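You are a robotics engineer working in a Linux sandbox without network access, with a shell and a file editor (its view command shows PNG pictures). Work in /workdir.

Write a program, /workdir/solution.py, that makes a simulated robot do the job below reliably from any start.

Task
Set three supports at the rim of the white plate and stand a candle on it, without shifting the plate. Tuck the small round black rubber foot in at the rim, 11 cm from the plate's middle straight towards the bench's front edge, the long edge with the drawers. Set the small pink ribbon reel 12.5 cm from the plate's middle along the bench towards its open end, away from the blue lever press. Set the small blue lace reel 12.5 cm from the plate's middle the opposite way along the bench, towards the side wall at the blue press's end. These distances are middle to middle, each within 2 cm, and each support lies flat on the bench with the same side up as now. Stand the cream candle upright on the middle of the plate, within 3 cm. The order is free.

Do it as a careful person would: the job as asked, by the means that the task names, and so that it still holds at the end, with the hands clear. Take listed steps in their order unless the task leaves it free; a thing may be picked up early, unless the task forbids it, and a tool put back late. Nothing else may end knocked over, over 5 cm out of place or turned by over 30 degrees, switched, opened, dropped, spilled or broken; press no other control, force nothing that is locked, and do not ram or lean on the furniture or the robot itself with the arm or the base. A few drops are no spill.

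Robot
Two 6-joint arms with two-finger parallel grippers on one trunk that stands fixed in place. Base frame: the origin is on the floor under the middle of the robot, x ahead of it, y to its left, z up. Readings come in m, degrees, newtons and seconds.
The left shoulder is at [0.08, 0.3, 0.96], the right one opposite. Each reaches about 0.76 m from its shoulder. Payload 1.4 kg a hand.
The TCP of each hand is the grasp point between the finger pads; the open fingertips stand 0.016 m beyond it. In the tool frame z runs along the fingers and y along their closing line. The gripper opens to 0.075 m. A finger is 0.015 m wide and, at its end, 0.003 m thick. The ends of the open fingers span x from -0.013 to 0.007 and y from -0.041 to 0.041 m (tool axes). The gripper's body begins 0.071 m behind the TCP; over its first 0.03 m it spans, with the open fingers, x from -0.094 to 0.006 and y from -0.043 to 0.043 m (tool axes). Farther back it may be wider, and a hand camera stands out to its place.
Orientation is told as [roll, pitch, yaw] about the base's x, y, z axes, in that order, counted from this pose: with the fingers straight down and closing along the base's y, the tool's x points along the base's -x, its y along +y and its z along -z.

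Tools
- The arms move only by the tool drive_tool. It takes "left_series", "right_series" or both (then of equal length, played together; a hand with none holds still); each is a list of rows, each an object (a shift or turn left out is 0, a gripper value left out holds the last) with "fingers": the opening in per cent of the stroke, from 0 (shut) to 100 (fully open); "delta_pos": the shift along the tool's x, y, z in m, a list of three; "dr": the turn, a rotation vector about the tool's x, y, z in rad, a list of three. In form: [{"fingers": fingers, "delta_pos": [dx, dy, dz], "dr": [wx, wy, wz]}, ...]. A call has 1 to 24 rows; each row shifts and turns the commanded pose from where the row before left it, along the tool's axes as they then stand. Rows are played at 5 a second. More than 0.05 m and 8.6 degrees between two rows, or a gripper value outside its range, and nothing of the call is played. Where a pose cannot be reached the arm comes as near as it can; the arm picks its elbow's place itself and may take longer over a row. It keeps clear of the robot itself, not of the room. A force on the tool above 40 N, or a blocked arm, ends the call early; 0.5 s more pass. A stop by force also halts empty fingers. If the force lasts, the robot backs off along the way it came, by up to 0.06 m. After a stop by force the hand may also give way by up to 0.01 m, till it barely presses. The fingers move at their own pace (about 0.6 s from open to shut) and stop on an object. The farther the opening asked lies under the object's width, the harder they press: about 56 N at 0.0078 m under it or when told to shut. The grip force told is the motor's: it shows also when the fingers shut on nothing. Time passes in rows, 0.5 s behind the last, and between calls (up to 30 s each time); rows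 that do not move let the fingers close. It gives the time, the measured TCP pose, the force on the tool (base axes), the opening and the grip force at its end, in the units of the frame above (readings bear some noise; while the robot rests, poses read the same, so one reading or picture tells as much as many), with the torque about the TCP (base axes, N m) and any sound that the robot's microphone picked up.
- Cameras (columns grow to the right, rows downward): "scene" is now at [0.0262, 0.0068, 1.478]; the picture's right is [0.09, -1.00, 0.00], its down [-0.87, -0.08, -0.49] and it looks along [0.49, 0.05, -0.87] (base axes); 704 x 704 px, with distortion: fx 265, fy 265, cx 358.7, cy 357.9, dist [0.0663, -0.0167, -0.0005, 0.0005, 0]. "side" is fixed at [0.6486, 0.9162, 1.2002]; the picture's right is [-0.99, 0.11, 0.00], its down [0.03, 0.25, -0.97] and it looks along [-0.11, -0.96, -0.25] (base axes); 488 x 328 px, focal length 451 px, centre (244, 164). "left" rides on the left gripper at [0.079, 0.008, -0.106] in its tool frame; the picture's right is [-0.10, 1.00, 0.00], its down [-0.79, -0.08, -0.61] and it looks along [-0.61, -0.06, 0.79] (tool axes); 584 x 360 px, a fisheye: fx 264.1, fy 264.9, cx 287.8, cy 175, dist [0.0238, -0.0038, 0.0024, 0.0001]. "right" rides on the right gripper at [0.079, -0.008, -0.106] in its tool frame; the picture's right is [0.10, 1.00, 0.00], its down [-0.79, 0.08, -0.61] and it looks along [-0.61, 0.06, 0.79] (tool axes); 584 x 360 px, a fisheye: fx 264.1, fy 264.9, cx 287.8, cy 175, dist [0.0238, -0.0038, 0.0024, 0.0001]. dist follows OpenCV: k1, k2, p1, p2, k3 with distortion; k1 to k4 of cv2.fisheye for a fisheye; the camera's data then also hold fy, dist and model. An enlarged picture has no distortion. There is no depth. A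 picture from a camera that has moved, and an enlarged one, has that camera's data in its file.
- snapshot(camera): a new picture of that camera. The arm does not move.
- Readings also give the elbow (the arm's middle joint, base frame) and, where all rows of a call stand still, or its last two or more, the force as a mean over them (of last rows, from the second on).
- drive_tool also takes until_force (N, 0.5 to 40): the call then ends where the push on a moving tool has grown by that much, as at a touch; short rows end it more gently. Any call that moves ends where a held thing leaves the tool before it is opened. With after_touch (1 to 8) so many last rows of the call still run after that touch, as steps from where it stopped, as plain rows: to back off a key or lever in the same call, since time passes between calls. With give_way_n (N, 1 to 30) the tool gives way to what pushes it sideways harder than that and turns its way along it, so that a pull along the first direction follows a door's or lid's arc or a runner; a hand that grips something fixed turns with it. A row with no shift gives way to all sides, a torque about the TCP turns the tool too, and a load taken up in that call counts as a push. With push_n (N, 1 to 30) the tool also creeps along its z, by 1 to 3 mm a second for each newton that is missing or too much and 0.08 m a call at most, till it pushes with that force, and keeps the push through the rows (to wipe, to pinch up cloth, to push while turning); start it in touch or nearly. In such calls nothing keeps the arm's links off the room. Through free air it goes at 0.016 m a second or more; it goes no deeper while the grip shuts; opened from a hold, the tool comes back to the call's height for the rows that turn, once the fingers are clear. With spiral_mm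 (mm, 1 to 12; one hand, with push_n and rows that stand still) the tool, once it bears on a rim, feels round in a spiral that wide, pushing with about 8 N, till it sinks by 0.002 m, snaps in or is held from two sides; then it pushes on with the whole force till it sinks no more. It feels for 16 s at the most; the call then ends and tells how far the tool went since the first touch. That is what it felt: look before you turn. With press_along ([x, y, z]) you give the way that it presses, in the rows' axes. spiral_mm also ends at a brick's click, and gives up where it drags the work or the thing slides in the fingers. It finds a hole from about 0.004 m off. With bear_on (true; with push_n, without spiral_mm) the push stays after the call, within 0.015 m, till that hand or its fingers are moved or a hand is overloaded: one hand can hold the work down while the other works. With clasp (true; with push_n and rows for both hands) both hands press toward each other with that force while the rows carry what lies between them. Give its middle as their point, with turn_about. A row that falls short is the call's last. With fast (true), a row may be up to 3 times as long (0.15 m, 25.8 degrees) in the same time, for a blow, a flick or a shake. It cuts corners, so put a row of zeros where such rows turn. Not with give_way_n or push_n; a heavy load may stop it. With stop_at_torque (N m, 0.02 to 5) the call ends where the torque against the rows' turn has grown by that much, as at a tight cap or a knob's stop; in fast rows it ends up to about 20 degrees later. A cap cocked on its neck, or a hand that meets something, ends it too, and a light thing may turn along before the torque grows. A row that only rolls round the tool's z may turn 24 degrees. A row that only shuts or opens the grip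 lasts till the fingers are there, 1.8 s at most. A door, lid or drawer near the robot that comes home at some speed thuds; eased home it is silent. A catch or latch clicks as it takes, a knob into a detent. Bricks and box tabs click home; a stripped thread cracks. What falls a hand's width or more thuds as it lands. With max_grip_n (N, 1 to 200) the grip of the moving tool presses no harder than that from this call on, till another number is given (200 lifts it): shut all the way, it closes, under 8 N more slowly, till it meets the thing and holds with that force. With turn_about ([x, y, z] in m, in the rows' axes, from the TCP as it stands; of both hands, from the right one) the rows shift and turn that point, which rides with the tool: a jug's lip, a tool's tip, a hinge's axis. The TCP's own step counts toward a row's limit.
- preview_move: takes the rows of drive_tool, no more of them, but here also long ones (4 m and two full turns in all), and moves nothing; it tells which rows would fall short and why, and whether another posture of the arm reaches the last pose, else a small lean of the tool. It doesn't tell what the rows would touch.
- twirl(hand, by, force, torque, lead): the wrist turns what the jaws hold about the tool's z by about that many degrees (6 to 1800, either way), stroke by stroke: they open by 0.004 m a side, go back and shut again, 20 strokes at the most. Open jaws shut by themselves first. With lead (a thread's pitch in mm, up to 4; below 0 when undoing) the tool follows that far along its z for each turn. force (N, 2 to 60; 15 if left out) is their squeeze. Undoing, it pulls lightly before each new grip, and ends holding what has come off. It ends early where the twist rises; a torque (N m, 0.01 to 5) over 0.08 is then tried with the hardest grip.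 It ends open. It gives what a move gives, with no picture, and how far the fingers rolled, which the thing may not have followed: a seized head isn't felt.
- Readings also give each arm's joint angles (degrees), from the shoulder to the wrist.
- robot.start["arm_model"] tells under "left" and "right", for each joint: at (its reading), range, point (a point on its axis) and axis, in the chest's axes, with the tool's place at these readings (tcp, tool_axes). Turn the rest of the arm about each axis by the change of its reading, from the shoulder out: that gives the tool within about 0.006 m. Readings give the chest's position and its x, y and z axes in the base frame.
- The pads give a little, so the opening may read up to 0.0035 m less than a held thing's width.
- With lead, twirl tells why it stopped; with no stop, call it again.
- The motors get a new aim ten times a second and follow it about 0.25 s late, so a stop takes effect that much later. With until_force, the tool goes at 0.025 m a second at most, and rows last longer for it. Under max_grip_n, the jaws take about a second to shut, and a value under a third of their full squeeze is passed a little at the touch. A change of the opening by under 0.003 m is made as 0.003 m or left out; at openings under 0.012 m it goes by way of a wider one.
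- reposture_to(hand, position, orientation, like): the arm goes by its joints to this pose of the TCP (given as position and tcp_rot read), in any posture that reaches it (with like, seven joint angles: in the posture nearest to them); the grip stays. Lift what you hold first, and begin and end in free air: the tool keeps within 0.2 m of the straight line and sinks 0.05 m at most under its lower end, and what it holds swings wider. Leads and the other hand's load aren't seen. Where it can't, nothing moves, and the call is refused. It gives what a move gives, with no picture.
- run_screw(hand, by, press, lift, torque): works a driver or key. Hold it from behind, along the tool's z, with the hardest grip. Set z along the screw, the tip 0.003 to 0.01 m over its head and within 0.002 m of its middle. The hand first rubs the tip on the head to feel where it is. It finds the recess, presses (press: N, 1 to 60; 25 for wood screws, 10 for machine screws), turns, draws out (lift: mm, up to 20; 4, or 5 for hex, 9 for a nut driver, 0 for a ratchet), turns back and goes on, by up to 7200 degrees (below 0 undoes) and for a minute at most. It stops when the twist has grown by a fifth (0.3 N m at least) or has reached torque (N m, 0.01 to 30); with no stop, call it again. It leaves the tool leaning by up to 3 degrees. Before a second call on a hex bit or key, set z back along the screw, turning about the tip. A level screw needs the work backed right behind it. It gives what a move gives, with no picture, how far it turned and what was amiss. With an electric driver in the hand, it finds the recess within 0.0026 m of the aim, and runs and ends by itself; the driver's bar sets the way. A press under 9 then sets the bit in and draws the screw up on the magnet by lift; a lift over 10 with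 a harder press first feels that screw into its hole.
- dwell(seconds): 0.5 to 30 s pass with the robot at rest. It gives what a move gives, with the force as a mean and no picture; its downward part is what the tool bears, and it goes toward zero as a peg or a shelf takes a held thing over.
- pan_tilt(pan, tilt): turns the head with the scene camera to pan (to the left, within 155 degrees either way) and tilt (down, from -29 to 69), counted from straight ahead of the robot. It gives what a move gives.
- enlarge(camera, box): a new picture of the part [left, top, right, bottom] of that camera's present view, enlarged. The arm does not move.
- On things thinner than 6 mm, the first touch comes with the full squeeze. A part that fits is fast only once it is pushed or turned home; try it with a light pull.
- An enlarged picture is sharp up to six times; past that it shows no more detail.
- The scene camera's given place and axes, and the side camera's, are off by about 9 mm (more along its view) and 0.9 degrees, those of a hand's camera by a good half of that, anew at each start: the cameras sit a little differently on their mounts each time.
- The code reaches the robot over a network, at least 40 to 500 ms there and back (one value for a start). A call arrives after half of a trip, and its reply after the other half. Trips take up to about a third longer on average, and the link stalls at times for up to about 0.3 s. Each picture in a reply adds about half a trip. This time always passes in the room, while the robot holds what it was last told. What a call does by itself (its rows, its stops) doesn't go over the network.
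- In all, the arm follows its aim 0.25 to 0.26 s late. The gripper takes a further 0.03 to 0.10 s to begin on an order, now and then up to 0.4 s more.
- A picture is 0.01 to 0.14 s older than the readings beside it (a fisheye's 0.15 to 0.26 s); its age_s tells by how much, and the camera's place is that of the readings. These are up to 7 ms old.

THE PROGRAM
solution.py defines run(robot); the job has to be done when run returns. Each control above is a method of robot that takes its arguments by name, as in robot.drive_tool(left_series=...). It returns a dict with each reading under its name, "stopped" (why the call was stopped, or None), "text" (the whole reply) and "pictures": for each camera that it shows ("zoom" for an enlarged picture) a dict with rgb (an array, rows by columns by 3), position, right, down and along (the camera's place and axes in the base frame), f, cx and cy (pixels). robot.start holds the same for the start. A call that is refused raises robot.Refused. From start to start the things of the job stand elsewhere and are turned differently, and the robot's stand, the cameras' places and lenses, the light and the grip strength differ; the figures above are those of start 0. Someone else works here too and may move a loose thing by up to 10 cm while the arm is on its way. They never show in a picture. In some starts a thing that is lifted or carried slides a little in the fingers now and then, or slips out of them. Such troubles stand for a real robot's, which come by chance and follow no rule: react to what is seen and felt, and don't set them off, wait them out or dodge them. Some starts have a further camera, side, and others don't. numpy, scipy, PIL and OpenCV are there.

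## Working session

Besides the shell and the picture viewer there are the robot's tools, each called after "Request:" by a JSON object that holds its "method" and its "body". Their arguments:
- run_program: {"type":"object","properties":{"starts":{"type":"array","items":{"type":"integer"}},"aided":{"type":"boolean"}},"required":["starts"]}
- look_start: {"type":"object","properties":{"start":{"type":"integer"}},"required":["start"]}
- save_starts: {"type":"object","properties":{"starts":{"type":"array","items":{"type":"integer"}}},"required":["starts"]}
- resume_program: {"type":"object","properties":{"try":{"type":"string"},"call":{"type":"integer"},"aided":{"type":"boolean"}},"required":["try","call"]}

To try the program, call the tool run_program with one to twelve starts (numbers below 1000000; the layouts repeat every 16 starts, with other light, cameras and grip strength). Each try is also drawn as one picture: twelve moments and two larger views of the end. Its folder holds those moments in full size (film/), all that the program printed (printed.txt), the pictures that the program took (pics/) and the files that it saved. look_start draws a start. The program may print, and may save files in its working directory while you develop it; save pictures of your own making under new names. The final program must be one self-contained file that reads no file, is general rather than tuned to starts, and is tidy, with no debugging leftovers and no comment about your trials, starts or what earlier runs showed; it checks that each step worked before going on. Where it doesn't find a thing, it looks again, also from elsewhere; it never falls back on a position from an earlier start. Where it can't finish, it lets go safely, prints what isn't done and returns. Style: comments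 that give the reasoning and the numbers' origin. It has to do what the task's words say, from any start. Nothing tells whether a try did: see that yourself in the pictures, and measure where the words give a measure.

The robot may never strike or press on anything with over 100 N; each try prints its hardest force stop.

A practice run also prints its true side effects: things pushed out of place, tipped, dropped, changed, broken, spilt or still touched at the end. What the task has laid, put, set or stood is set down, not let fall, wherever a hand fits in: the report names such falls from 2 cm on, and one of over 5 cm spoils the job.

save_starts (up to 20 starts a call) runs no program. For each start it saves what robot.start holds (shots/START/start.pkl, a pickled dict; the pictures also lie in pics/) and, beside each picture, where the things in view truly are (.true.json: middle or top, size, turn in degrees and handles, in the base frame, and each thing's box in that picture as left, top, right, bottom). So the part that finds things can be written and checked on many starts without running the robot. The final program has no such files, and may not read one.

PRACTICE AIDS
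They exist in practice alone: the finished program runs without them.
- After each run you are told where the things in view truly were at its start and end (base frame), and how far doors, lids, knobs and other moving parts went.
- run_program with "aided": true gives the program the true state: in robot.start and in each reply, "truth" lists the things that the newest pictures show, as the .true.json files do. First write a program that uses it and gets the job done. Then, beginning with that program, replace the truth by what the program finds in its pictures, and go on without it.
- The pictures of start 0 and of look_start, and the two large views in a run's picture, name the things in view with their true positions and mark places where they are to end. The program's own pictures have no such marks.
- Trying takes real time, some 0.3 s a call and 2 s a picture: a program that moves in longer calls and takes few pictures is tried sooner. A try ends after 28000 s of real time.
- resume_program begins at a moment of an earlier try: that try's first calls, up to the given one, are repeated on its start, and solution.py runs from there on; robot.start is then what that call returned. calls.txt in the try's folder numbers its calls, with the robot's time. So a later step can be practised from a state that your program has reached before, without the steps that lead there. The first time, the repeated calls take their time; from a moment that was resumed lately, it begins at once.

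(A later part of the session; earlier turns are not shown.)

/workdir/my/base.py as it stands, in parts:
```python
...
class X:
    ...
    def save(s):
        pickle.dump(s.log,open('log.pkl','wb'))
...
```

View /workdir/runs/018_start62/film.png

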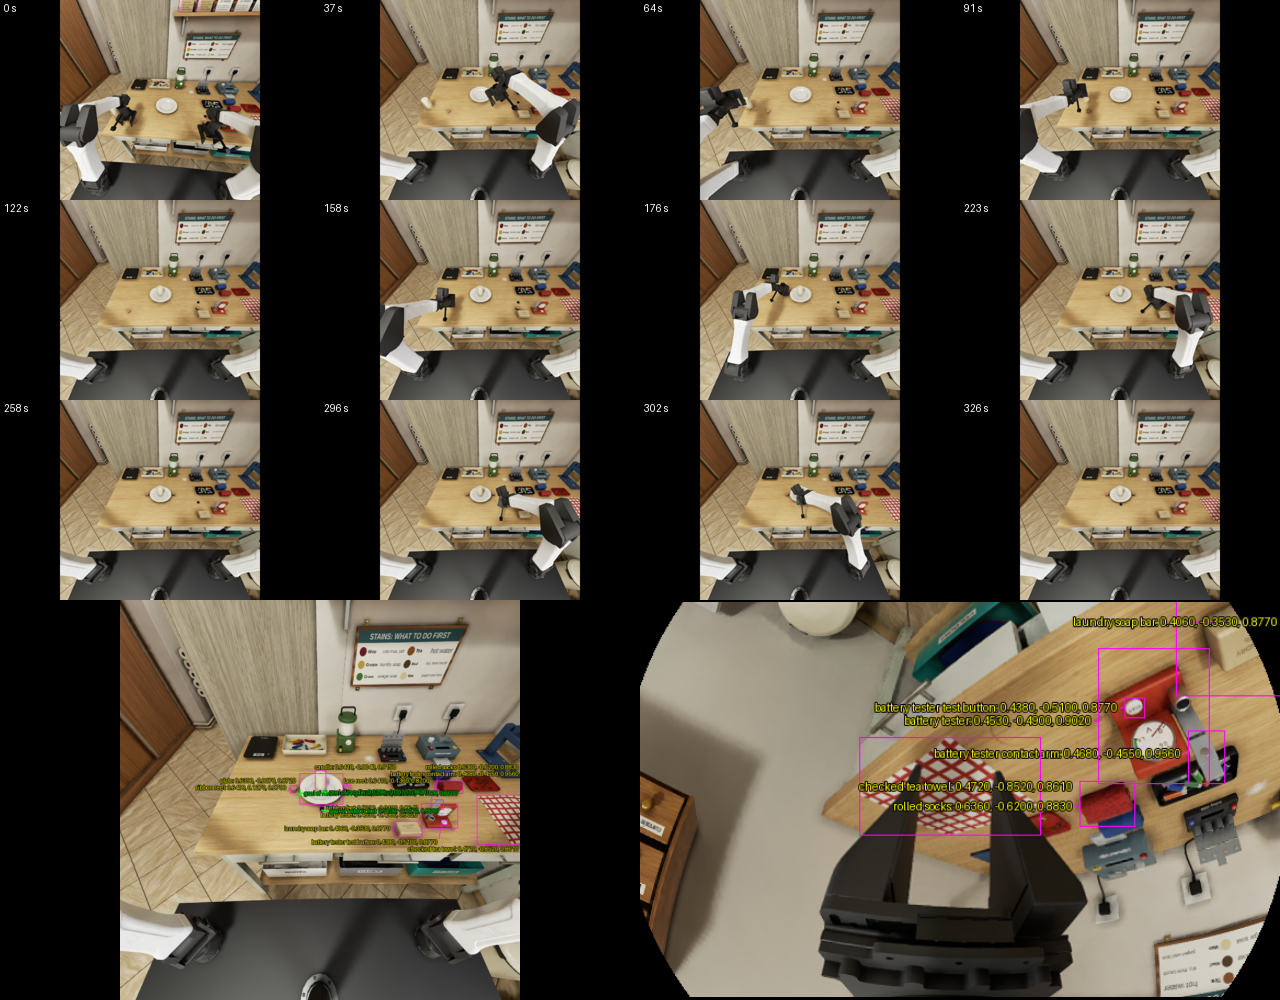

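View /workdir/runs/018_start60/film.png

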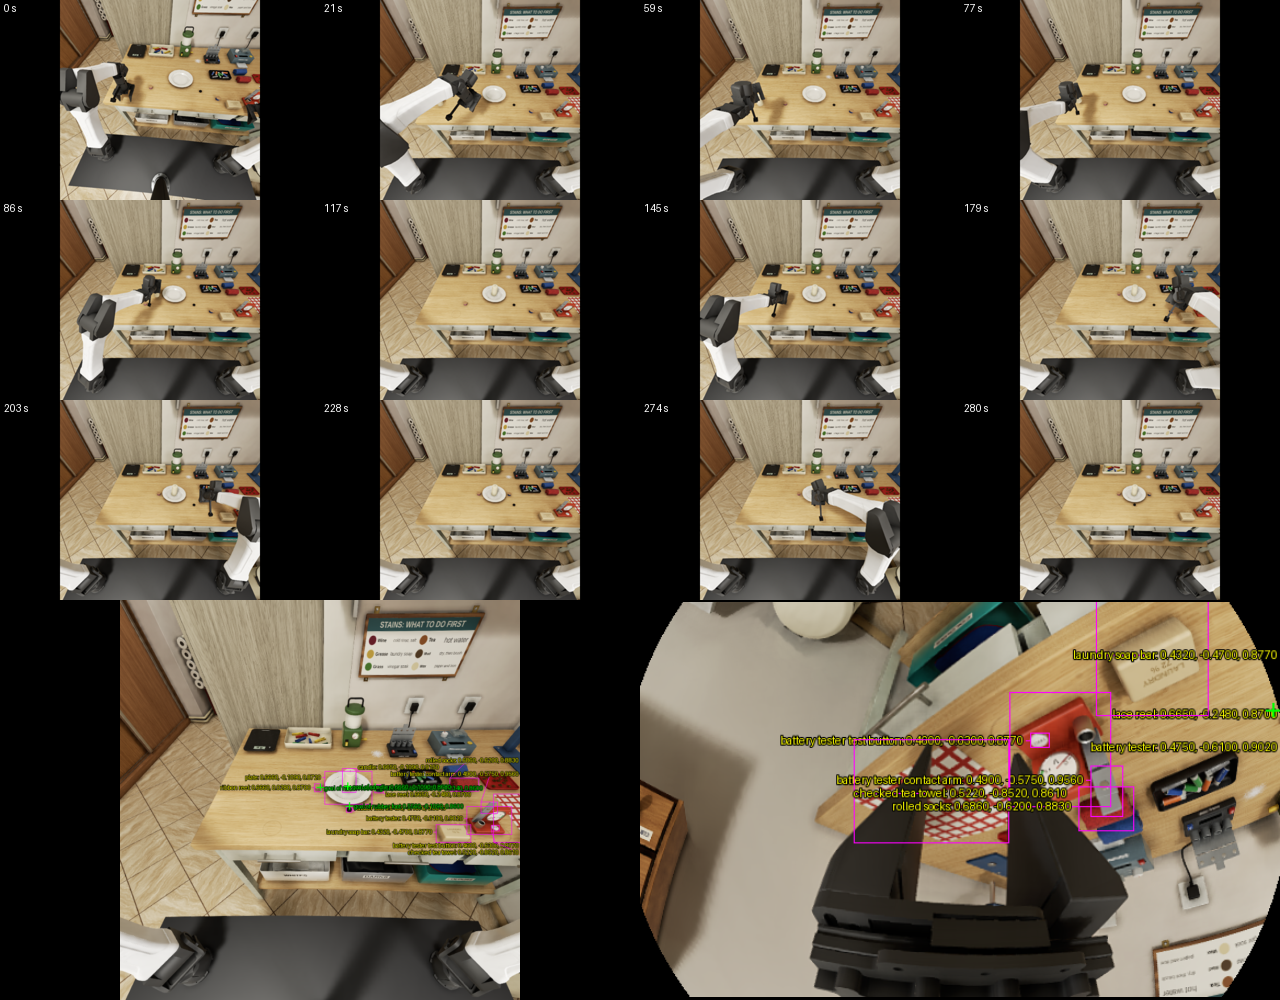

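```bash
cd /workdir && python3 - <<'E'
from PIL import Image
import glob
tiles=[]
for s in (53,55,56,57,58,59,60,62,63,64):
    f=sorted(glob.glob(f'runs/018_start{s}/film/*.png'))[-1]
    im=Image.open(f).convert('RGB'); w,h=im.size
    tiles.append(im.crop((int(w*.36),int(h*.36),int(w*.66),int(h*.58))).resize((420,308),Image.LANCZOS))
M=Image.new('RGB',(420*4,308*3))
for i,t in enumerate(tiles): M.paste(t,(420*(i%4),308*(i//4)))
M.save('my/ends_018.png')
E
sed -n 330,760p solution.py
```

```text
    grey = cv2.GaussianBlur(patch.astype(np.float32).mean(-1), (0, 0), 0.6)
    grey = cv2.resize(grey, None, fx=4, fy=4, interpolation=cv2.INTER_CUBIC)
    finger, ground = np.percentile(grey[-8:], 8), np.median(grey)
    if ground < 2.2 * finger:
        return None
    _, labels = cv2.connectedComponents((grey < 0.6 * finger + 0.4 * ground).astype(np.uint8))
    v, u = np.nonzero(labels == 1 + np.bincount(labels[-1], minlength=2)[1:].argmax())
    if not len(v) or v.min() == 0:
        return None
    end = v < v.min() + 4 * mm      # the finger comes in from below; this is its last millimetre
    if np.ptp(u[end]) > 4 * 5 * mm:     # too wide for a tip: it has merged with a shadow
        return None
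    return np.array([left, top]) + (np.array([u[end].mean(), v[end].mean()]) + 0.5) / 4


# ----------------------------------------------------------------------------------- the bench

class Bench:
    """What the head camera shows of the bench: the things' places, its edges and its clutter."""

    CELL = 0.006
    CORNER = np.array([0.18, -0.9, BENCH])      # the mapped space: all that the hands can reach
    CELLS = (140, 280, 32)
    TALLEST = 0.13                              # nothing within reach stands higher

    def __init__(self, robot):
        self.robot = robot
        self.at = {}                # the middle of each thing's base
        self.error = np.zeros(3)    # of the head camera's given place
        self.whole = self.clutter = None
        self.front, self.along = np.array([-1.0, 0, 0]), np.array([0, 1.0, 0])
        self.corner = np.array([0.3, 0.6, BENCH])       # roughly, till the edges are found

    def survey(self, pan=0):
        """Maps the bench anew. What isn't seen now has no place in the map."""
        self.at, self.error = {}, np.zeros(3)
        self.robot.pan_tilt(pan=pan, tilt=50)       # at this tilt the bench is mid-picture
        self.whole = self.look(np.array([0.55, 0.0, BENCH]))
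        area = grid(np.arange(0.3, 0.9, 0.007), np.arange(-0.5, 0.5, 0.007), [BENCH])
        plate, score = search(self.whole, self.whole.likeness(PLATE), PLATE, area.reshape(-1, 3))
        if score < 0.4:
            raise Setback("the plate is not in sight")
        # Three enlargements cover what the hands reach; the foot is 8 px wide in the whole picture.
        views = [self.look(plate + [-0.06, aside, 0], 0.28) for aside in (0.0, 0.36, -0.36)]
        plate = fit(views[0], views[0].likeness(PLATE), PLATE, plate, lean=0.016).base
        # The plate's known size tells its range, and so how far off the camera's given place is.
        ray = plate - self.whole.origin
        self.error = ray * (BENCH - plate[2]) / ray[2]
        for view in [self.whole, *views]:
            view.origin = view.origin + self.error
        self.at[PLATE] = plate + self.error
        self.find_edges(self.whole)
        for name in GOALS:
            self.find(name, views)
        self.map_clutter()

    def look(self, point, radius=None):
        """A picture from the head: all of it, or with radius the part round the point."""
        if radius:
            reply = self.robot.enlarge(camera="scene", box=self.whole.box(point, radius))
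        else:
            reply = self.robot.snapshot(camera="scene")
        view = View(reply["pictures"]["zoom" if radius else "scene"])
        view.origin = view.origin + self.error
        return view.balance(self.top(point))

    def plate_moved(self):
        """Looks past the arms whether someone has moved the plate; if so, the map follows."""
        before, steps = self.at[PLATE], np.arange(-0.12, 0.12, 0.005)
        view = self.look(before)
        like = view.likeness(PLATE)
        now, score = search(view, like, PLATE, before + grid(steps, steps, [0]).reshape(-1, 3))
        if score < 0.5 or apart(now, before) < 0.012:       # hidden, or within two search steps
            return False
        now = fit(view, like, PLATE, now, shift=(0.01, 0.01, 0.001), lean=0.016).base
        self.at[PLATE] = now * FLAT + BENCH * UP
        return True

    def find_edges(self, view):
        """The front edge and the open end are the lines where the wood gives way to the white
        drawers and to the paler floor."""
        plate = self.at[PLATE]

        def paleness(outward, distances, length):       # along lines that lie square to outward
            line = np.linspace(-length, length, 61)[:, None] * np.cross(outward, UP)
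            blue = view.sample(view.blue, plate + distances[:, None, None] * outward + line)
            return np.nan_to_num(np.clip(blue, -0.1, 0.25))

        def edge(outward, distances, length):
            pale = paleness(outward, distances, length)
            return distances[np.median(pale[3:] - pale[:-3], axis=1).argmax() + 1] * outward

        near, far = np.arange(0.13, 0.42, 0.003), np.arange(0.15, 0.8, 0.004)
        ways = [way for way in circle(1, 720) if way[0] < -0.94]    # within 20 deg of straight back
        self.front = max(ways, key=lambda way: np.var(np.diff(paleness(way, near, 0.35).mean(1))))
        self.along = np.cross(self.front, UP)
        self.corner = plate + edge(self.front, near, 0.3) + edge(self.along, far, 0.2)

    def inside(self, points):
        """How far the points lie within the bench's front edge and open end."""
        return np.minimum((self.corner - points) @ self.front, (self.corner - points) @ self.along)

    def top(self, near):
        """Points of the bench top round a place."""
        steps = np.linspace(-0.2, 0.2, 81)
        points = near * FLAT + grid(steps, steps, [BENCH]).reshape(-1, 3)
        return points[self.inside(points) >= min(0.02, self.inside(points).max())]

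    def rest(self, points):
        """The points brought to the level that a thing rests on there."""
        level = BENCH + PLATE_FLOOR * (apart(points, self.at[PLATE]) < PLATE_WELL)
        return points * FLAT + np.multiply.outer(level, UP)

    def find(self, name, views):
        """Searches the whole bench top for a thing that stands upright, and maps it if found."""
        shape = SHAPES[name]
        step = 1.2 * shape.probe
        bases = grid(np.arange(0.2, 0.85, step), np.arange(-0.7, 0.7, step), [BENCH]).reshape(-1, 3)
        bases = self.rest(bases[self.inside(bases) > -0.01])
        # Halfway between the thing's own score and that of a look-alike, such as the plate's
        # pattern for the candle or a tray's black corner for the foot.
        best = {CANDLE: 0.85, FOOT: 0.8}.get(name, 0.4), None
        for view in views:
            like = view.likeness(name)
            spots = sieve(view, like, name, bases)
            # Look-alikes among the clutter have no bare wood round them.
            ring = view.sample(view.foreign(), spots[:, None] + circle(shape.radius + 0.012))
            bare = np.nan_to_num(ring, nan=1).mean(1) < 0.65
            on_plate = apart(spots, self.at[PLATE]) < PLATE_WELL
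            base, score = search(view, like, name, spots[bare | on_plate])
            if score > best[0]:
                best = score, (view, like, name, base)
        if best[1]:
            found = fit(*best[1], shift=(0.01, 0.01, 0.001), lean=0.016)
            if found.agree > 0.6:
                self.at[name] = self.rest(found.base)

    def map_clutter(self):
        """Anything foreign is taken to be as tall as its picture allows, which errs on the safe
        side. The map holds each cell's distance from that."""
        view = self.whole
        known = np.zeros_like(view.blind)
        for name, base in self.at.items():      # with their blur and the shadow at their foot
            view.cover(known, cylinder(name, base, spare=0.012))
        other = cv2.morphologyEx(view.foreign() * (known == 0), cv2.MORPH_OPEN, np.ones((3, 3)))
        cells = self.CORNER + self.CELL * grid(*map(np.arange, self.CELLS))
        full = view.sample(other, cells) > 0.5
        # The soap's shaded sides look like wood, so a pale patch may be a top 3 cm (5 cells) up.
        pale = cv2.morphologyEx(other * (np.abs(view.blue - 0.15) < 0.15), cv2.MORPH_OPEN,
                                np.ones((9, 9)))
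        full[..., :5] |= view.sample(pale, cells[..., 5:6, :]) > 0.5
        full &= (self.inside(cells) > 0.015) & (cells[..., 2] < BENCH + self.TALLEST)
        full = np.logical_and.accumulate(full, axis=2)      # things stand on the bench
        self.clutter = ndimage.distance_transform_edt(~full, self.CELL) - self.CELL / 2

    def gap(self, points, but=()):
        """The distance from each point to the nearest thing on the bench."""
        index = np.moveaxis((points - self.CORNER) / self.CELL, -1, 0)
        gap = ndimage.map_coordinates(self.clutter, index, order=1, mode="nearest")
        for name, base in self.at.items():
            if name not in but:
                wick = 0.01 if name == CANDLE else 0.0
                beside = apart(points, base) - SHAPES[name].radius
                over = points[..., 2] - base[2] - SHAPES[name].height - wick
                outside = np.hypot(np.maximum(beside, 0), np.maximum(over, 0))
                gap = np.minimum(gap, outside + np.minimum(np.maximum(beside, over), 0))
        return gap

    def goal(self, name):
        to_front, to_end = GOALS[name][0]
        return self.rest(self.at[PLATE] + to_front * self.front + to_end * self.along)


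# ------------------------------------------------------------------------------------ the arms
# A pose is [x, y, z, heading, tilt] of the true TCP in the map: the fingers lean forward by tilt
# degrees, towards the heading, and close along a level line.

def attitude(pose):
    """The tool's axes, as columns."""
    heading, tilt = np.radians(pose[..., 3:4]), np.radians(pose[..., 4:5])
    ahead = np.concatenate([np.cos(heading), np.sin(heading), 0 * heading], -1)
    x = -ahead * np.cos(tilt) - UP * np.sin(tilt)
    z = ahead * np.sin(tilt) - UP * np.cos(tilt)
    return np.stack([x, np.cross(z, x), z], -1)


def shifted(pose, shift):
    shift = np.asarray(shift)
    return pose + np.concatenate([shift, np.zeros(shift.shape[:-1] + (2,))], -1)


def backed_off(pose, distance):
    return shifted(pose, -distance * attitude(pose)[..., 2])


def finger(opening, side):
    """Points on a finger in tool axes, as the cameras show it: a wedge, straight on the hand
    camera's side and flaring on the other."""
    points = []
    for z in (0.016, 0.010, 0.004, -0.002, -0.009, -0.016, -0.024, -0.034, -0.046):
        near = 0.007 + 0.05 * (0.016 - z)
        far = np.interp(z, [-0.046, -0.031, -0.012, 0.016], [-0.09, -0.049, -0.029, -0.006])
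        thick = 0.003 + 0.33 * (0.016 - z)
        for share in np.linspace(0, 1, 2 + int((near - far) / 0.02)):
            y = opening / 2 + max(0.003, thick * (1 - 0.6 * share))
            points.append([near + share * (far - near), side * y, z])
    return np.array(points)


def hand(opening):
    """Balls (x, y, z, radius) in tool axes that stand for the hand; the fingers' come last."""
    root = opening / 2 + 0.028
    balls = [[x, y, z, 0.005] for x in np.linspace(-0.089, 0.007, 5) for y in (-0.04, 0, 0.04)
             for z in (-0.06, -0.09)]                                               # body
    balls += [[x, y, -0.056, 0.005] for x in (-0.02, 0.007) for y in (-root, root)]  # finger roots
    balls += [[-0.044, 0, z, 0.04] for z in (-0.12, -0.16, -0.2, -0.24)]            # motor, wrist
    balls += [[x, 0, -0.118, 0.012] for x in (0.02, 0.04, 0.06)]                    # camera stalk
    balls += [[0.088, y, -0.118, 0.017] for y in (-0.008, 0.008)]                   # camera
    fingers = np.r_[finger(opening, 1), finger(opening, -1)]
    balls = np.r_[balls, np.c_[fingers, np.zeros(len(fingers))]]
    balls[:, 3] += 0.03 * np.linalg.norm(balls[:, :3] - [0, 0, 0.016], axis=1)  # 1.7 deg of doubt
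    return balls, len(balls) - len(fingers)


class Arm:
    """One arm, with a running estimate (a Kalman filter) of how far its readings are off: by an
    angle in each of the six joints, and by a shift against the map."""

    # What is known beforehand: the hand lies 2 to 6 degrees off, mostly through its light wrist
    # joints, and the head camera, on which the map rests, about 9 mm and 0.9 degrees.
    FIRST_DOUBT = np.diag(np.r_[np.radians([1, 1, 1, 3, 3, 3]), [0.014] * 3]) ** 2

    def __init__(self, robot, bench, side):
        self.robot, self.bench, self.side = robot, bench, side
        sign = 1 if side == "left" else -1
        self.shoulder = np.array([0.06, 0.3 * sign, 0.96])      # on its upright axis
        self.parked = np.array([0.27, 0.58 * sign, 1.04, 50 * sign, 20])    # out of the head's view
        self.offsets, self.doubt = np.zeros(9), self.FIRST_DOUBT
        self.lens = self.lens_place = self.lens_axes = None     # the camera as given, in tool axes
        self.mount = np.zeros(3)        # how far it truly sits from there
        self.calibrated = False
        self.last_sighted = None
        self.snags = []                 # the stances at which a pick came to nothing
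        self.note(robot.start)
        self.aim = self.read_axes       # the commanded axes, which the rows count from

    def note(self, reply):
        """Takes in the readings of a reply."""
        angles = reply[f"{self.side}_tcp_rot"]
        self.read_place = np.array(reply[f"{self.side}_position"], float)
        self.read_axes = Rotation.from_euler("xyz", angles, degrees=True).as_matrix() * [-1, 1, -1]
        self.width = reply[f"{self.side}_width"]
        self.reckon()

    def reckon(self):
        """Works out the true place and axes of the tool from the readings."""
        error = self.offsets @ self.leverage(self.read_place, self.read_axes)
        self.place = self.read_place + error[:3]
        self.axes = Rotation.from_rotvec(error[3:]).as_matrix() @ self.read_axes

    def joints(self, place, axes):
        """A point on each joint's axis, and these axes, from the shoulder out. The lengths are
        those of the arm model in robot.start. The second to fourth joints bend in one upright
        plane, with links of 0.264, 0.252 and 0.074 m after them."""
        wrist = place - axes @ [0.0441, 0, 0.1665]
        outward = unit((wrist - self.shoulder) * FLAT)
        level = np.cross(UP, outward)
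        fifth_axis = unit(np.cross(level, axes[..., 2]))
        second, fourth = self.shoulder + 0.02 * outward, wrist - 0.074 * np.cross(fifth_axis, level)
        span = np.linalg.norm(fourth - second, axis=-1, keepdims=True)
        chord, part = unit(fourth - second), (span ** 2 + 0.264 ** 2 - 0.252 ** 2) / (2 * span)
        rise = np.sqrt(np.maximum(0.264 ** 2 - part ** 2, 0))
        elbow = second + part * chord + rise * np.cross(chord, level)
        return (np.stack(np.broadcast_arrays(*parts), -2) for parts in (
            (self.shoulder, second, elbow, fourth, wrist, wrist),
            (UP, level, level, level, fifth_axis, axes[..., 2])))

    def leverage(self, place, axes):
        """How much each of the nine offsets shifts and turns the tool at a reading."""
        pivots, hinges = self.joints(place, axes)
        by_joint = np.concatenate([np.cross(hinges, place[..., None, :] - pivots), hinges], -1)
        by_shift = np.broadcast_to(np.eye(3, 6), by_joint[..., :3, :].shape)
        return np.concatenate([by_joint, by_shift], -2)

    @property
    def pose(self):
        _, y, z = self.axes.T
        heading = np.arctan2(-y[0], y[1])
        tilt = np.arctan2(z[0] * np.cos(heading) + z[1] * np.sin(heading), -z[2])
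        return np.r_[self.place, np.degrees([heading, tilt])]

    def as_read(self, pose):
        """What the readings will be when the tool is truly at the pose."""
        place, axes = true_place, true_axes = pose[..., :3], attitude(pose)
        for _ in range(2):
            error = self.offsets @ self.leverage(place, axes)
            place = true_place - error[..., :3]
            axes = Rotation.from_rotvec(-error[..., 3:]).as_matrix() @ true_axes
        return place, axes

    def bearing(self, point):
        """The heading that keeps the hand in line with the arm."""
        way = point[..., :3] - self.shoulder
        return np.degrees(np.arctan2(way[..., 1], way[..., 0]))

    def strain(self, pose):
        """A cost that is 0 for an easy pose, about 5 at the arm's limits and huge beyond."""
        pivots, hinges = self.joints(*self.as_read(pose))
        _, second, elbow, fourth, wrist, _ = np.moveaxis(pivots, -2, 0)
        span = np.linalg.norm(fourth - second, axis=-1)             # 0.516 m at full stretch
        forearm, last_link = unit(fourth - elbow), unit(wrist - fourth)
        bend = np.arctan2(np.sum(np.cross(forearm, last_link) * hinges[..., 3, :], -1),
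                          np.sum(forearm * last_link, -1))
        bend = np.abs(np.degrees(bend) - 14)        # the fourth joint's reading; it stops at 88
        near_limit = np.maximum.reduce([(span - 0.487) / 0.024, (bend - 75) / 10,
                                        (0.2 - apart(fourth, second)) / 0.1, 0 * span])
        return 5 * near_limit ** 2 + 300 * np.maximum(near_limit - 1, 0)

    def aloft(self, pose):
        """A pose over the given one, where all of the hand clears whatever stands on the bench."""
        balls, _ = hand(STROKE)
        lowest = np.min(balls[:, :3] @ attitude(pose)[2] - balls[:, 3])
        pose = shifted(pose, UP * max(BENCH + Bench.TALLEST + 0.005 - lowest - pose[2], 0))
        drawn_in = np.arange(0, 0.3, 0.01)
        poses = shifted(pose, drawn_in[:, None] * unit((self.shoulder - pose[:3]) * FLAT))
        return poses[np.argmin(self.strain(poses) + 60 * drawn_in)]

    def drive(self, rows, **options):
        """Plays the rows. Gives False if one fell short."""
        for first in range(0, len(rows), 24):
            series = {f"{self.side}_series": rows[first:first + 24]}
            reply = self.robot.drive_tool(**series, **options)
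            self.note(reply)
            if reply["stopped"] or "out of reach" in reply["text"]:
                self.aim = self.read_axes       # the command is then set to where the tool is
                if reply["stopped"]:
                    raise Setback(reply["stopped"])
                return False
        return True

    def move(self, *poses, step=0.035):
        """Goes through the poses in straight lines, step metres a row. The turn of a row stays
        under 0.13 rad, since drive_tool allows 0.15."""
        place, axes, rows = self.read_place, self.read_axes, []
        for next_place, next_axes in map(self.as_read, poses):
            way, turn = next_place - place, Rotation.from_matrix(next_axes @ axes.T).as_rotvec()
            length = np.linalg.norm(way)
            count = int(max(length / step, np.linalg.norm(turn) / min(4 * step, 0.13))) + 1
            for _ in range(count):
                rows.append({"delta_pos": (way @ self.aim / count).tolist(),
                             "dr": (turn @ self.aim / count).tolist()})
                self.aim = Rotation.from_rotvec(turn / count).as_matrix() @ self.aim
            place, axes = next_place, next_axes
        if not self.drive(rows) and np.linalg.norm(self.read_place - place) > 0.01:
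            raise Setback(f"the {self.side} arm could not reach")

    def settle(self, pose, within, step=0.035):
        """Goes to the pose, and on by what the soft joints stop short, three times at most."""
        for _ in range(3):
            turn = Rotation.from_matrix(self.axes.T @ attitude(pose)).magnitude()
            if np.linalg.norm(self.place - pose[:3]) > within or turn > np.radians(1.7):
                self.move(pose, step=step)

    def nudge(self, over, rise):
        """One short step up or down that keeps the tool over a point."""
        self.drive([{"delta_pos": (((over - self.place) * FLAT + rise * UP) @ self.aim).tolist()}])

    def lift(self, height):
        """Straight up in short goes. On reversing, some joints stick for 1 cm or more while others
        move, which in one go would throw the hand that far sideways."""
        start = self.place
        for _ in range(8):
            if self.place[2] < start[2] + height:
                self.nudge(start, 0.006)

    def touch_down(self, place):
        """Lowers the tool till it no longer follows its command. The higher above the expected
        place that happens, the longer it has to last, lest a sticking joint pass for a touch."""
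        pushed = 0.0
        for _ in range(20):
            before = self.place[2]
            self.nudge(place, -0.002)
            pushed = max(pushed + 0.002 - 2 * max(before - self.place[2], 0), 0)
            if pushed > 0.005 + 2 * max(self.place[2] - place[2] - 0.002, 0):
                break
        self.nudge(self.place, pushed / 2)      # take the push, some 0.4 N a mm, off again

    def open_to(self, width):
        self.drive([{"fingers": 100 * min(width / STROKE, 1)}, {}, {}])     # takes 0.6 s at most

    def grips(self, name):
        width = 2 * SHAPES[name].radius     # the pads give; a reel is narrower at its band
        return width - 0.008 < self.width < width + 0.004

    def park(self):
        self.move(self.aloft(self.pose), self.parked)

    def view_of(self, picture):
        """A picture from the hand's camera, set where that truly is."""
        view, turn = View(picture), self.axes @ self.read_axes.T
        view.origin = self.place + turn @ (view.origin - self.read_place) + self.axes @ self.mount
        view.axes = turn @ view.axes
        return view

    def enlarged(self, point, radius):
        """The camera's sharpest view of a ball round the point."""
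        lens = View(self.lens, self.place + self.axes @ (self.lens_place + self.mount),
                    self.axes @ self.lens_axes)
        reply = self.robot.enlarge(camera=self.side, box=lens.box(point, radius))
        return self.view_of(reply["pictures"]["zoom"])

    def look(self, point, radius=None):
        """A picture for finding things: all of it, or with radius the part round the point."""
        if radius:
            view = self.enlarged(point, radius)
        else:
            view = self.view_of(self.robot.snapshot(camera=self.side)["pictures"][self.side])
        for side in (1, -1):
            outer = finger(self.width + 0.003, side)
            inner = outer * [1, 0, 1] + [0, side * (self.width / 2 - 0.0015), 0]
            points = np.r_[outer, inner] + [0.001, 0, 0.002]
            view.cover(view.blind, self.place + points @ self.axes.T)
        return view.balance(self.bench.top(point))

    def calibrate(self, pose):
        """Finds the camera's true place on the hand from where it sees the fingertips. A shadow
        behind one spoils that sighting, so they are seen at several tilts and openings."""
        self.move(pose)
        self.lens = self.robot.snapshot(camera=self.side)["pictures"][self.side]
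        given = View(self.lens)
        self.lens_place = (given.origin - self.read_place) @ self.read_axes
```

```bash
cd /workdir && sed -n 760,1181p solution.py
```

```text
        self.lens_place = (given.origin - self.read_place) @ self.read_axes
        self.lens_axes = self.read_axes.T @ given.axes
        self.mount, sightings = np.zeros(3), []
        for lean, opening in ((8, 0.03), (4, 0.05), (-3, 0.06), (0, STROKE)):
            self.move(pose + [0, 0, 0, 0, lean])
            self.open_to(opening)
            view = self.enlarged(self.place + self.axes @ [0, 0, 0.016], 0.06)
            for side in (1, -1):
                tip = self.place + self.axes @ [0.005, side * (self.width / 2 + 0.002), 0.016]
                pixel = fingertip(view, tip)
                if pixel is not None:
                    sightings.append((view, tip, self.axes, pixel))

        def misses(mount):      # in mm; the mount is known to lie within some 6 mm
            seen = [(view.project(tip - axes @ mount) - pixel) * 140 / view.picture["f"]
                    for view, tip, axes, pixel in sightings]
            return np.r_[np.ravel(seen), 0.3 * mount / 0.006]

        mount = np.zeros(3)
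        for loss in ("soft_l1", "cauchy"):      # false sightings count less, then hardly at all
            mount = least_squares(misses, mount, loss=loss, f_scale=0.3, x_scale=0.001).x
        if np.sum(np.abs(misses(mount)[:-3]).reshape(-1, 2).max(1) < 1) < 4:
            raise Setback(f"the {self.side} fingertips were not seen clearly")
        self.mount = mount

    def loosen(self, share):
        """Gives up some trust in the estimate, as a share of the first doubt."""
        self.doubt = self.doubt + share ** 2 * self.FIRST_DOUBT

    def correct(self, name, base, found):
        """Updates the estimate from a thing found in a picture, whose true place is base. Gives
        False, and changes nothing, if no error of the arm's explains where it was found."""
        here = np.r_[self.place, base]
        if self.last_sighted is not None:       # sag and the map's warp change with the way gone
            self.loosen(0.03 + 0.3 * np.linalg.norm(here - self.last_sighted))
        self.last_sighted = here
        slope = np.eye(5, 6)
        slope[:3, 3:] = np.cross(np.eye(3), found.base - self.place).T
        slope = slope @ self.leverage(self.read_place, self.read_axes).T
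        miss = np.r_[base - found.base, np.cross(found.axis, UP)[:2]]
        # However sharp the picture, the shapes' models are good to only 0.6 or 0.7 mm.
        floor = np.diag([0.0007] * 3 + [0.0006 / SHAPES[name].radius] * 2) ** 2
        spread = slope @ self.doubt @ slope.T + found.covariance[:5, :5] + floor
        if miss[:3] @ np.linalg.solve(spread[:3, :3] + np.eye(3) * 0.002 ** 2, miss[:3]) > 16:
            return False        # over four standard deviations
        gain = self.doubt @ slope.T @ np.linalg.inv(spread)
        self.offsets = self.offsets + gain @ miss
        self.doubt = self.doubt - gain @ slope @ self.doubt
        self.reckon()
        return True


def measure(view, name, base, axis=UP, span=0.025, rise=0.015):
    """Finds a thing within span and rise of where it is expected; None if it isn't there."""
    like, step = view.likeness(name), 1.2 * SHAPES[name].probe
    level, upward = np.arange(-span, span, step), np.arange(-rise, rise, step)
    guess, score = search(view, like, name, base + grid(level, level, upward).reshape(-1, 3), axis)
    if score < 0.3:
        return None
    found = fit(view, like, name, guess, axis)
    sound = found.seen > 0.3 and found.agree > 0.45     # the fingers may hide much of it
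    return found if sound and len(sieve(view, like, name, found.base[None], found.axis)) else None


# ------------------------------------------------------------------------------------ planning
# A stance is a pose whose place is that of the thing's base instead of the TCP. The hold leads
# from the TCP to that base, in tool axes. A thing is set down at the tilt it was picked up at, so
# that it stays upright; only the heading may change. Far places are reached only at a steep
# tilt, which brings the camera under the hand close to the bench.
# Costs are on one scale: 0 is easy, 5 is tight and 20 a risk.

TILTS = np.arange(14.0, 73.0, 3.0)
SWINGS = np.arange(-72.0, 73.0, 8.0)    # headings, counted from the arm's own direction
TOO_COSTLY = 60                         # a gap of -1 cm, or a pose out of reach

Grip = namedtuple("Grip", "name hold tilt")
Choice = namedtuple("Choice", "cost stance opening")
Plan = namedtuple("Plan", "cost arm name pick end detour")


def usual_hold(name, tilt):
    """Where to grip. At the steepest tilts that is higher up, to keep the camera off the bench."""
    angle = np.radians(tilt)[..., None]
    down = np.sin(angle) * [1, 0, 0] + np.cos(angle) * [0, 0, 1]
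    if name == CANDLE:      # above its middle, so that it hangs
        return [-0.003, 0, 0.002] + down * np.interp(tilt, [55, 70], [0.072, 0.085])[..., None]
    # The pads' ends straddle the thing's middle, with their lowest corner just off the bench.
    corner = 0.006 * (np.sin(angle) + np.cos(angle))
    off_bench = 0.001 if name == FOOT else np.interp(tilt, [47, 53], [0.003, 0.009])[..., None]
    return [0.001, 0, 0.010] + down * (corner + off_bench)


def tool_pose(stance, hold):
    return shifted(stance, -(attitude(stance) @ hold[..., None])[..., 0])


def crowding(gap):
    """The cost of a gap: 1 cm is ample for the corrected arm, 4 mm is tight, less is a risk."""
    return (np.maximum(0.010 - gap, 0) / 0.003) ** 2 + (np.maximum(0.025 - gap, 0) / 0.02) ** 2


def hand_gap(bench, name, pose, opening):
    """How near the hand comes to anything but the thing itself, or its body to the bench."""
    balls, body = hand(opening)
    points = pose[..., None, :3] + balls[:, :3] @ np.swapaxes(attitude(pose), -1, -2)
    gap = bench.gap(points, but=[name])
    gap[..., :body] = np.minimum(gap[..., :body], points[..., :body, 2] - BENCH)
    return np.min(gap - balls[:, 3], -1)


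def best_stances(arm, bench, name, spots, tilts, holds, spares):
    """For each tilt, the cheapest way to have the hand round the thing at one of the spots.
    spots and spares (of the opening, over the thing's width) are lists of (value, cost)."""
    bases = np.array([base for base, _ in spots])
    index = grid(np.arange(len(tilts)), np.arange(len(bases)), np.arange(len(SWINGS)))
    tilt, spot, swing = index.reshape(-1, 3).T
    stance = np.c_[bases[spot], arm.bearing(bases)[spot] + SWINGS[swing], tilts[tilt]]
    pose = tool_pose(stance, holds[tilt])
    cost = np.array([price for _, price in spots])[spot] + (SWINGS[swing] / 45) ** 2
    # The arm must also reach the carrying height over the spot, and the start of the approach.
    cost += np.maximum(arm.strain(shifted(pose, UP * (0.034 if name == CANDLE else 0.022))),
                       arm.strain(backed_off(pose, 0.08)))
    for snag in arm.snags:      # what failed once is tried from another side, or later
        cost += 6 * (apart(stance, snag) < 0.02) * ramp(-np.abs(stance[:, 3] - snag[3]), -45, -10)
    best = [Choice(np.inf, None, None)] * len(tilts)
    within = np.nonzero(cost < TOO_COSTLY)[0]
    for spare, price in spares if len(within) else ():
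        opening = min(2 * SHAPES[name].radius + spare, STROKE)
        # All along the approach; farther out the arm is not yet corrected and needs more room.
        gaps = [hand_gap(bench, name, backed_off(pose[within], back), opening) - doubt
                for back, doubt in ((0, 0), (0.02, 0), (0.045, 0.002), (0.08, 0.008))]
        for i, total in zip(within, cost[within] + price + crowding(np.min(gaps, 0))):
            if total < best[tilt[i]].cost:
                best[tilt[i]] = Choice(total, stance[i], opening)
    return best


def places(arm, bench, name, tilts, holds, detour):
    """For each tilt, the best way to set the thing down at its goal or, as a detour, on free
    bench near that, from where it can be taken anew."""
    goal, plate = bench.goal(name), bench.at[PLATE]
    if detour:      # in front of the plate, with 5 cm of room all round
        bases = plate + np.r_[circle(0.19, 16), circle(0.25, 20)]
        bases = bases[(bench.inside(bases) > 0.05) & ((bases - plate) @ bench.front > 0.05)]
        costs = 20 * apart(bases, goal) + crowding(bench.gap(bases, but=[name]) - 0.05)
    else:
        # Part of the tolerance may be spent on room for the fingers beside the rim, or on reach.
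        # The reels get at least 4 mm, since at the goal itself they all but touch the rim.
        way = unit(((arm.shoulder if name == CANDLE else goal) - plate) * FLAT)
        offsets = np.array([0.004, 0.007, 0.009, 0.011] if name != CANDLE else [0, 0.006, 0.012])
        bases = goal + offsets[:, None] * way
        free = bench.gap(bases, but=[name, PLATE]) - SHAPES[name].radius
        costs = (offsets / 0.0045) ** 2 + crowding(free)
    spares = [(0.027, 0), (0.016, 2)] if name == CANDLE else [(0.016, 0), (0.007, 1)]
    return best_stances(arm, bench, name, list(zip(bases, costs)), tilts, holds, spares)


def plan_for(arms, bench, name):
    """The cheapest way to move a thing to its goal, or towards it."""
    holds = usual_hold(name, TILTS)
    spares = [(0.027, 0), (0.018, 1.5), (0.011, 5)]     # the stroke leaves the candle 27 mm
    # Small things get the most pad and the clearest view of the bench at a middling tilt.
    comfort = ((TILTS - (45 if name == CANDLE else 35)) / 20) ** 2
    picks = {arm: best_stances(arm, bench, name, [(bench.at[name], 0)], TILTS, holds, spares)
             for arm in arms}
    ends = {(arm, detour): places(arm, bench, name, TILTS, holds, detour)
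            for arm in arms for detour in (False, True)}
    # A detour also costs a second move, from the free bench to the goal.
    second_move = 8 + min(stop.cost + end.cost + extra for arm in arms for stop, end, extra
                          in zip(ends[arm, True], ends[arm, False], comfort))
    plans = [Plan(pick.cost + end.cost + extra, arm, name, pick, end, detour)
             for (arm, detour), choices in ends.items() for pick, end, extra
             in zip(picks[arm], choices, comfort + (second_move if detour else 0))]
    return min(plans, key=lambda plan: plan.cost)


def place_for(arm, bench, grip, detour):
    """Where to set down what the hand holds: as planned or, failing that, on a detour."""
    for elsewhere in (detour, True):
        end = places(arm, bench, grip.name, np.r_[grip.tilt], grip.hold[None], elsewhere)[0]
        if end.cost < TOO_COSTLY:
            return end
    raise Setback(f"there is no room to set the {grip.name} down")


def plan_route(arm, bench, grip, start, end):
    """Stances that carry the thing from start to just over end: as low as clears what is in the
    way, so that little happens if it slips, and round that if need be."""
    name, hold, plate = grip.name, grip.hold, bench.at[PLATE]
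    if name != CANDLE:      # come down a little wide of the rim
        end = shifted(end, 0.012 * unit((end[:3] - plate) * FLAT))
    sideways = np.cross(UP, unit(end[:3] - start[:3]))
    body = cylinder(name, np.zeros(3))[::2]
    share = np.linspace(0, 1, 16)[:, None]
    routes = []
    for height in (0.02, 0.03, 0.04, 0.05, 0.07, 0.1, 0.125):
        first, last = (np.r_[stance[:2], BENCH + height, stance[3:]] for stance in (start, end))
        for aside in (0, 0.04, -0.04, 0.08, -0.08, 0.14, -0.14):
            via = shifted((first + last) / 2, aside * sideways)
            path = np.r_[first + share * (via - first), via + share * (last - via)]
            pose, length = tool_pose(path, hold), 2 * apart(first, via)
            gap = np.minimum(hand_gap(bench, name, pose, 2 * SHAPES[name].radius),
                             bench.gap(path[:, None, :3] + body, but=[name]).min(1))
            # On the move the hand trails by some 4 mm, and a fall of over 5 cm spoils the job.
            cost = (np.mean(crowding(gap - 0.004)) * (length + 0.1) / 0.04
                    + height / 0.015 + (max(height - 0.04, 0) / 0.008) ** 2
                    + length / 0.03 + arm.strain(pose).max()
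                    + 50 * np.mean(bench.inside(path[:, :3]) < 0.02))
            routes.append((cost, first, via, last))
    _, first, via, last = min(routes, key=lambda route: route[0])
    # A pause for a look every 10 cm or less, but none over the rim, where nothing could stand.
    count = int(apart(first, via) / 0.1) + 2
    onward = np.linspace(via, last, count)[1:-1]
    clear = apart(onward, plate) > SHAPES[PLATE].radius + SHAPES[name].radius
    return [*np.linspace(first, via, count), *onward[clear], last]


# ------------------------------------------------------------------------------------- the job

class Job:
    ROUNDS = 16     # four do it if all goes well

    def __init__(self, robot):
        self.robot, self.bench = robot, Bench(robot)
        self.arms = [Arm(robot, self.bench, side) for side in ("left", "right")]

    def clear_view(self):
        """The hands start down among the things: straight up, then in, and only then aside."""
        for arm in self.arms:
            up = shifted(arm.pose, UP * max(1.0 - arm.place[2], 0))     # an upright hand's limit
            arm.move(up, step=0.025)
            arm.move(np.r_[up[0] - 0.05, up[1], 1.04, up[3], 20], arm.parked)

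    def sight_plate(self, arm, radius=None, span=0.03):
        """Corrects the arm by the plate, and tells whether that worked."""
        plate = self.bench.at[PLATE]
        found = measure(arm.look(plate, radius), PLATE, plate, span=span, rise=0.8 * span)
        return bool(found) and arm.correct(PLATE, plate, found)

    def calibrate(self, arm, aside):
        """Holds the hand high, facing the plate, to see its fingertips and how it truly lies."""
        plate = self.bench.at[PLATE]
        out = min(0.4, apart(plate, arm.shoulder) - 0.2) * unit((plate - arm.shoulder) * FLAT)
        arm.calibrate(np.r_[(arm.shoulder + out)[:2], 1.02, arm.bearing(plate) + aside, 22])
        if not self.sight_plate(arm, radius=0.17, span=0.06):
            raise Setback(f"the {arm.side} hand did not see the plate")
        arm.calibrated = True
        arm.park()

    def scout(self, arm):
        """Looks down on the bench with a hand's camera, for what the head did not find."""
        for heading in (-45, 0, 45):
            ahead = attitude(np.array([0, 0, 0, heading, 90]))[:, 2]
            arm.move(np.r_[(arm.shoulder + 0.33 * ahead)[:2], 1.03, heading, 20])
            view = arm.look(arm.place + 0.1 * ahead)
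            for name in GOALS:
                if name not in self.bench.at:
                    self.bench.find(name, [view])
        arm.park()
        self.bench.map_clutter()

    def rehearse(self, plan):
        """Measures the arm against the plate with the empty hand held over the place. Later the
        hand is too low, and too full, to see the plate well."""
        pose = tool_pose(plan.end.stance, usual_hold(plan.name, plan.end.stance[4]))
        pose = backed_off(pose, 0.11 if plan.name == CANDLE else 0.05)
        pose[4] = min(pose[4], 44)      # tilted any more, the camera would look over the plate
        plan.arm.move(plan.arm.aloft(pose))
        self.sight_plate(plan.arm)

    def pick(self, arm, name, choice):
        """Closes in along the fingers, looking and correcting on the way, and grips the thing."""
        base = self.bench.at[name]
        pose = tool_pose(choice.stance, usual_hold(name, choice.stance[4]))
        # Each look leaves less error, so the next step is slower and its search narrower.
        backs = (0.11, 0.05, 0) if name == CANDLE else (0.08, 0.035, 0)
        arm.settle(arm.aloft(backed_off(pose, backs[0])), within=0.008)
        for back, step, span in zip(backs, (0.02, 0.012, 0.01), (0.03, 0.01, 0.008)):
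            arm.settle(backed_off(pose, back), within=0.0015 + 0.03 * back, step=step)
            view = arm.look(base, None if name == CANDLE else 0.07)
            found = measure(view, name, base, span=span, rise=0.7 * span)
            if not (found and arm.correct(name, base, found)):
                raise Setback(f"the {name} is not where it was")
        arm.settle(pose, within=0.0015)
        # Such a grip holds each many times over (the candle weighs under 2 N) and dents nothing.
        arm.drive([{"fingers": 0}] + [{}] * 4, max_grip_n=25 if name == CANDLE else 15)
        if not arm.grips(name):
            raise Setback(f"the fingers missed the {name}")
        hold = (base - arm.place) @ arm.axes * [1, 0, 1]    # closing has centred it
        return Grip(name, hold, arm.pose[4])

    @staticmethod
    def inspect(arm, grip):
        """The grip as it is now. Only the long candle can slide or swing far enough to matter."""
        if not arm.grips(grip.name):
            raise Setback(f"the {grip.name} slipped out")
        if grip.name != CANDLE:
            return grip
        base, upright = arm.place + arm.axes @ grip.hold, attitude(np.r_[0, 0, 0, 0, grip.tilt])[2]
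        view, axis = arm.look(base), arm.axes @ upright
        found = fit(view, view.likeness(CANDLE), CANDLE, base, axis)
        if found.agree < 0.9:       # only then search, since the hand's shadow can mimic its top
            found = measure(view, CANDLE, base, axis, span=0.012, rise=0.025)
        if not found or abs((found.base - arm.place) @ arm.axes[:, 1]) > 0.004:
            return grip     # not between the pads, so a false find
        hold, axis = (found.base - arm.place) @ arm.axes, found.axis @ arm.axes
        tilt = np.degrees(np.arctan2(-axis[0], -axis[2]))
        if abs(tilt - grip.tilt) > 9:       # a third of the lean at which it would topple
            return Grip(CANDLE, hold, tilt)
        return grip._replace(hold=hold) if np.linalg.norm(hold - grip.hold) > 0.004 else grip

    def carry(self, plan, grip):
        """Carries the thing to just over its place, planning anew if it slides or the plate is
        moved. If there is no way on, it goes back to where it came from."""
        arm, bench, trail = plan.arm, self.bench, []
        try:
            arm.lift(0.008)
            for _ in range(10):
                end = place_for(arm, bench, grip, plan.detour)
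                start = np.r_[arm.place + arm.axes @ grip.hold, arm.pose[3], grip.tilt]
                for stance in plan_route(arm, bench, grip, start, end.stance):
                    arm.settle(tool_pose(stance, grip.hold), within=0.004, step=0.015)
                    trail.append(stance)
                    before, grip = grip, self.inspect(arm, grip)
                    if bench.plate_moved() or grip is not before:
                        break
                else:
                    return end, grip
        except Setback as setback:
            if not arm.grips(grip.name):
                raise
            print(f"Setback: {setback}; putting the {grip.name} back.")
        back = [np.r_[stance[:4], grip.tilt] for stance in [*trail[::-1], plan.pick.stance]]
        for stance in back[:-1]:
            arm.move(tool_pose(stance, grip.hold), step=0.015)
        return plan.pick._replace(stance=back[-1]), grip

    @staticmethod
    def set_down(arm, end, grip):
        """Lowers the thing till it stands, lets go and backs away along the fingers."""
        pose = tool_pose(end.stance, grip.hold)
        arm.settle(shifted(pose, 0.008 * UP), within=0.002, step=0.008)
        arm.touch_down(pose[:3])
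        arm.open_to(end.opening)
        arm.lift(0.005)
        arm.move(backed_off(shifted(pose, 0.005 * UP), 0.08), step=0.015)

    def transfer(self, plan):
        """Moves one thing; the next survey shows whether it ended in its place."""
        arm = plan.arm
        arm.open_to(plan.pick.opening)
        if not plan.detour:
            self.rehearse(plan)
        arm.snags.append(plan.pick.stance)      # stays on the list if the pick fails
        grip = self.pick(arm, plan.name, plan.pick)
        arm.snags.pop()
        self.set_down(arm, *self.carry(plan, grip))
        arm.park()

    def get_clear(self):
        """Brings the hands out, each as well as it can, with less trust in their estimates."""
        for arm in self.arms:
            arm.loosen(0.4)     # turning the head also shifts the map, by some 5 mm
            if apart(arm.place, arm.parked) > 0.05:
                with suppress(Setback):
                    arm.open_to(arm.width + 0.012)
                    arm.lift(0.005)
                    arm.move(backed_off(arm.pose, 0.06), step=0.015)
                with suppress(Setback):
                    arm.move(arm.aloft(arm.pose))
                with suppress(Setback):
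                    arm.move(arm.parked)

    def undone(self):
        """The things not seen within their tolerance, less 4 mm for the map's own error."""
        bench = self.bench
        return [name for name, (_, tolerance) in GOALS.items() if name not in bench.at
                or apart(bench.at[name], bench.goal(name)) > tolerance - 0.004]

    def next_plan(self):
        """The first plan that is easy, else the least hard, since each move may make room."""
        plans = []
        for name in self.undone():
            if name in self.bench.at:
                plans.append(plan_for(self.arms, self.bench, name))
                if plans[-1].cost < 20:
                    break
        plan = min(plans, key=lambda plan: plan.cost, default=None)
        if plan is None or plan.cost > 2 * TOO_COSTLY:
            raise Setback(f"no way found to move the {' or the '.join(self.undone())}")
        return plan

    def run(self):
        """Looks, moves one thing and looks again. A setback costs only its round."""
        with suppress(Setback):
            self.clear_view()
        setbacks = 0
        for rounds_left in range(self.ROUNDS, -1, -1):
            aside = (0, 12, -12)[setbacks % 3]      # after a setback, look from another angle
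            try:
                self.bench.survey(aside)
                if not self.undone() or not rounds_left:
                    break
                for arm in self.arms:
                    if not arm.calibrated:
                        self.calibrate(arm, aside)
                for arm in self.arms:
                    if len(self.bench.at) < len(SHAPES):
                        self.scout(arm)
                if not self.undone():
                    break
                self.transfer(self.next_plan())
            except (Setback, self.robot.Refused) as setback:
                print(f"Setback: {setback}.")
                setbacks += 1
                self.get_clear()
        for name in self.undone():
            print(f"Not done: the {name} is not seen in its place.")


def run(robot):
    Job(robot).run()
```

```bash
cd /workdir && md5sum solution.py runs/018_start64/solution.py && ls -la my/ends_018.png && grep -nE "open\(|pickle|truth|np\.load|imread|imwrite|\.save\(|import os|import sys" solution.py; echo "grep rc $?"
```

```text
db3eecb4e85da86f3df148502f9effd4  solution.py
db3eecb4e85da86f3df148502f9effd4  runs/018_start64/solution.py
-rw-r--r-- 1 agent agent 1146894 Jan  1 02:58 my/ends_018.png
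grep rc 1
```

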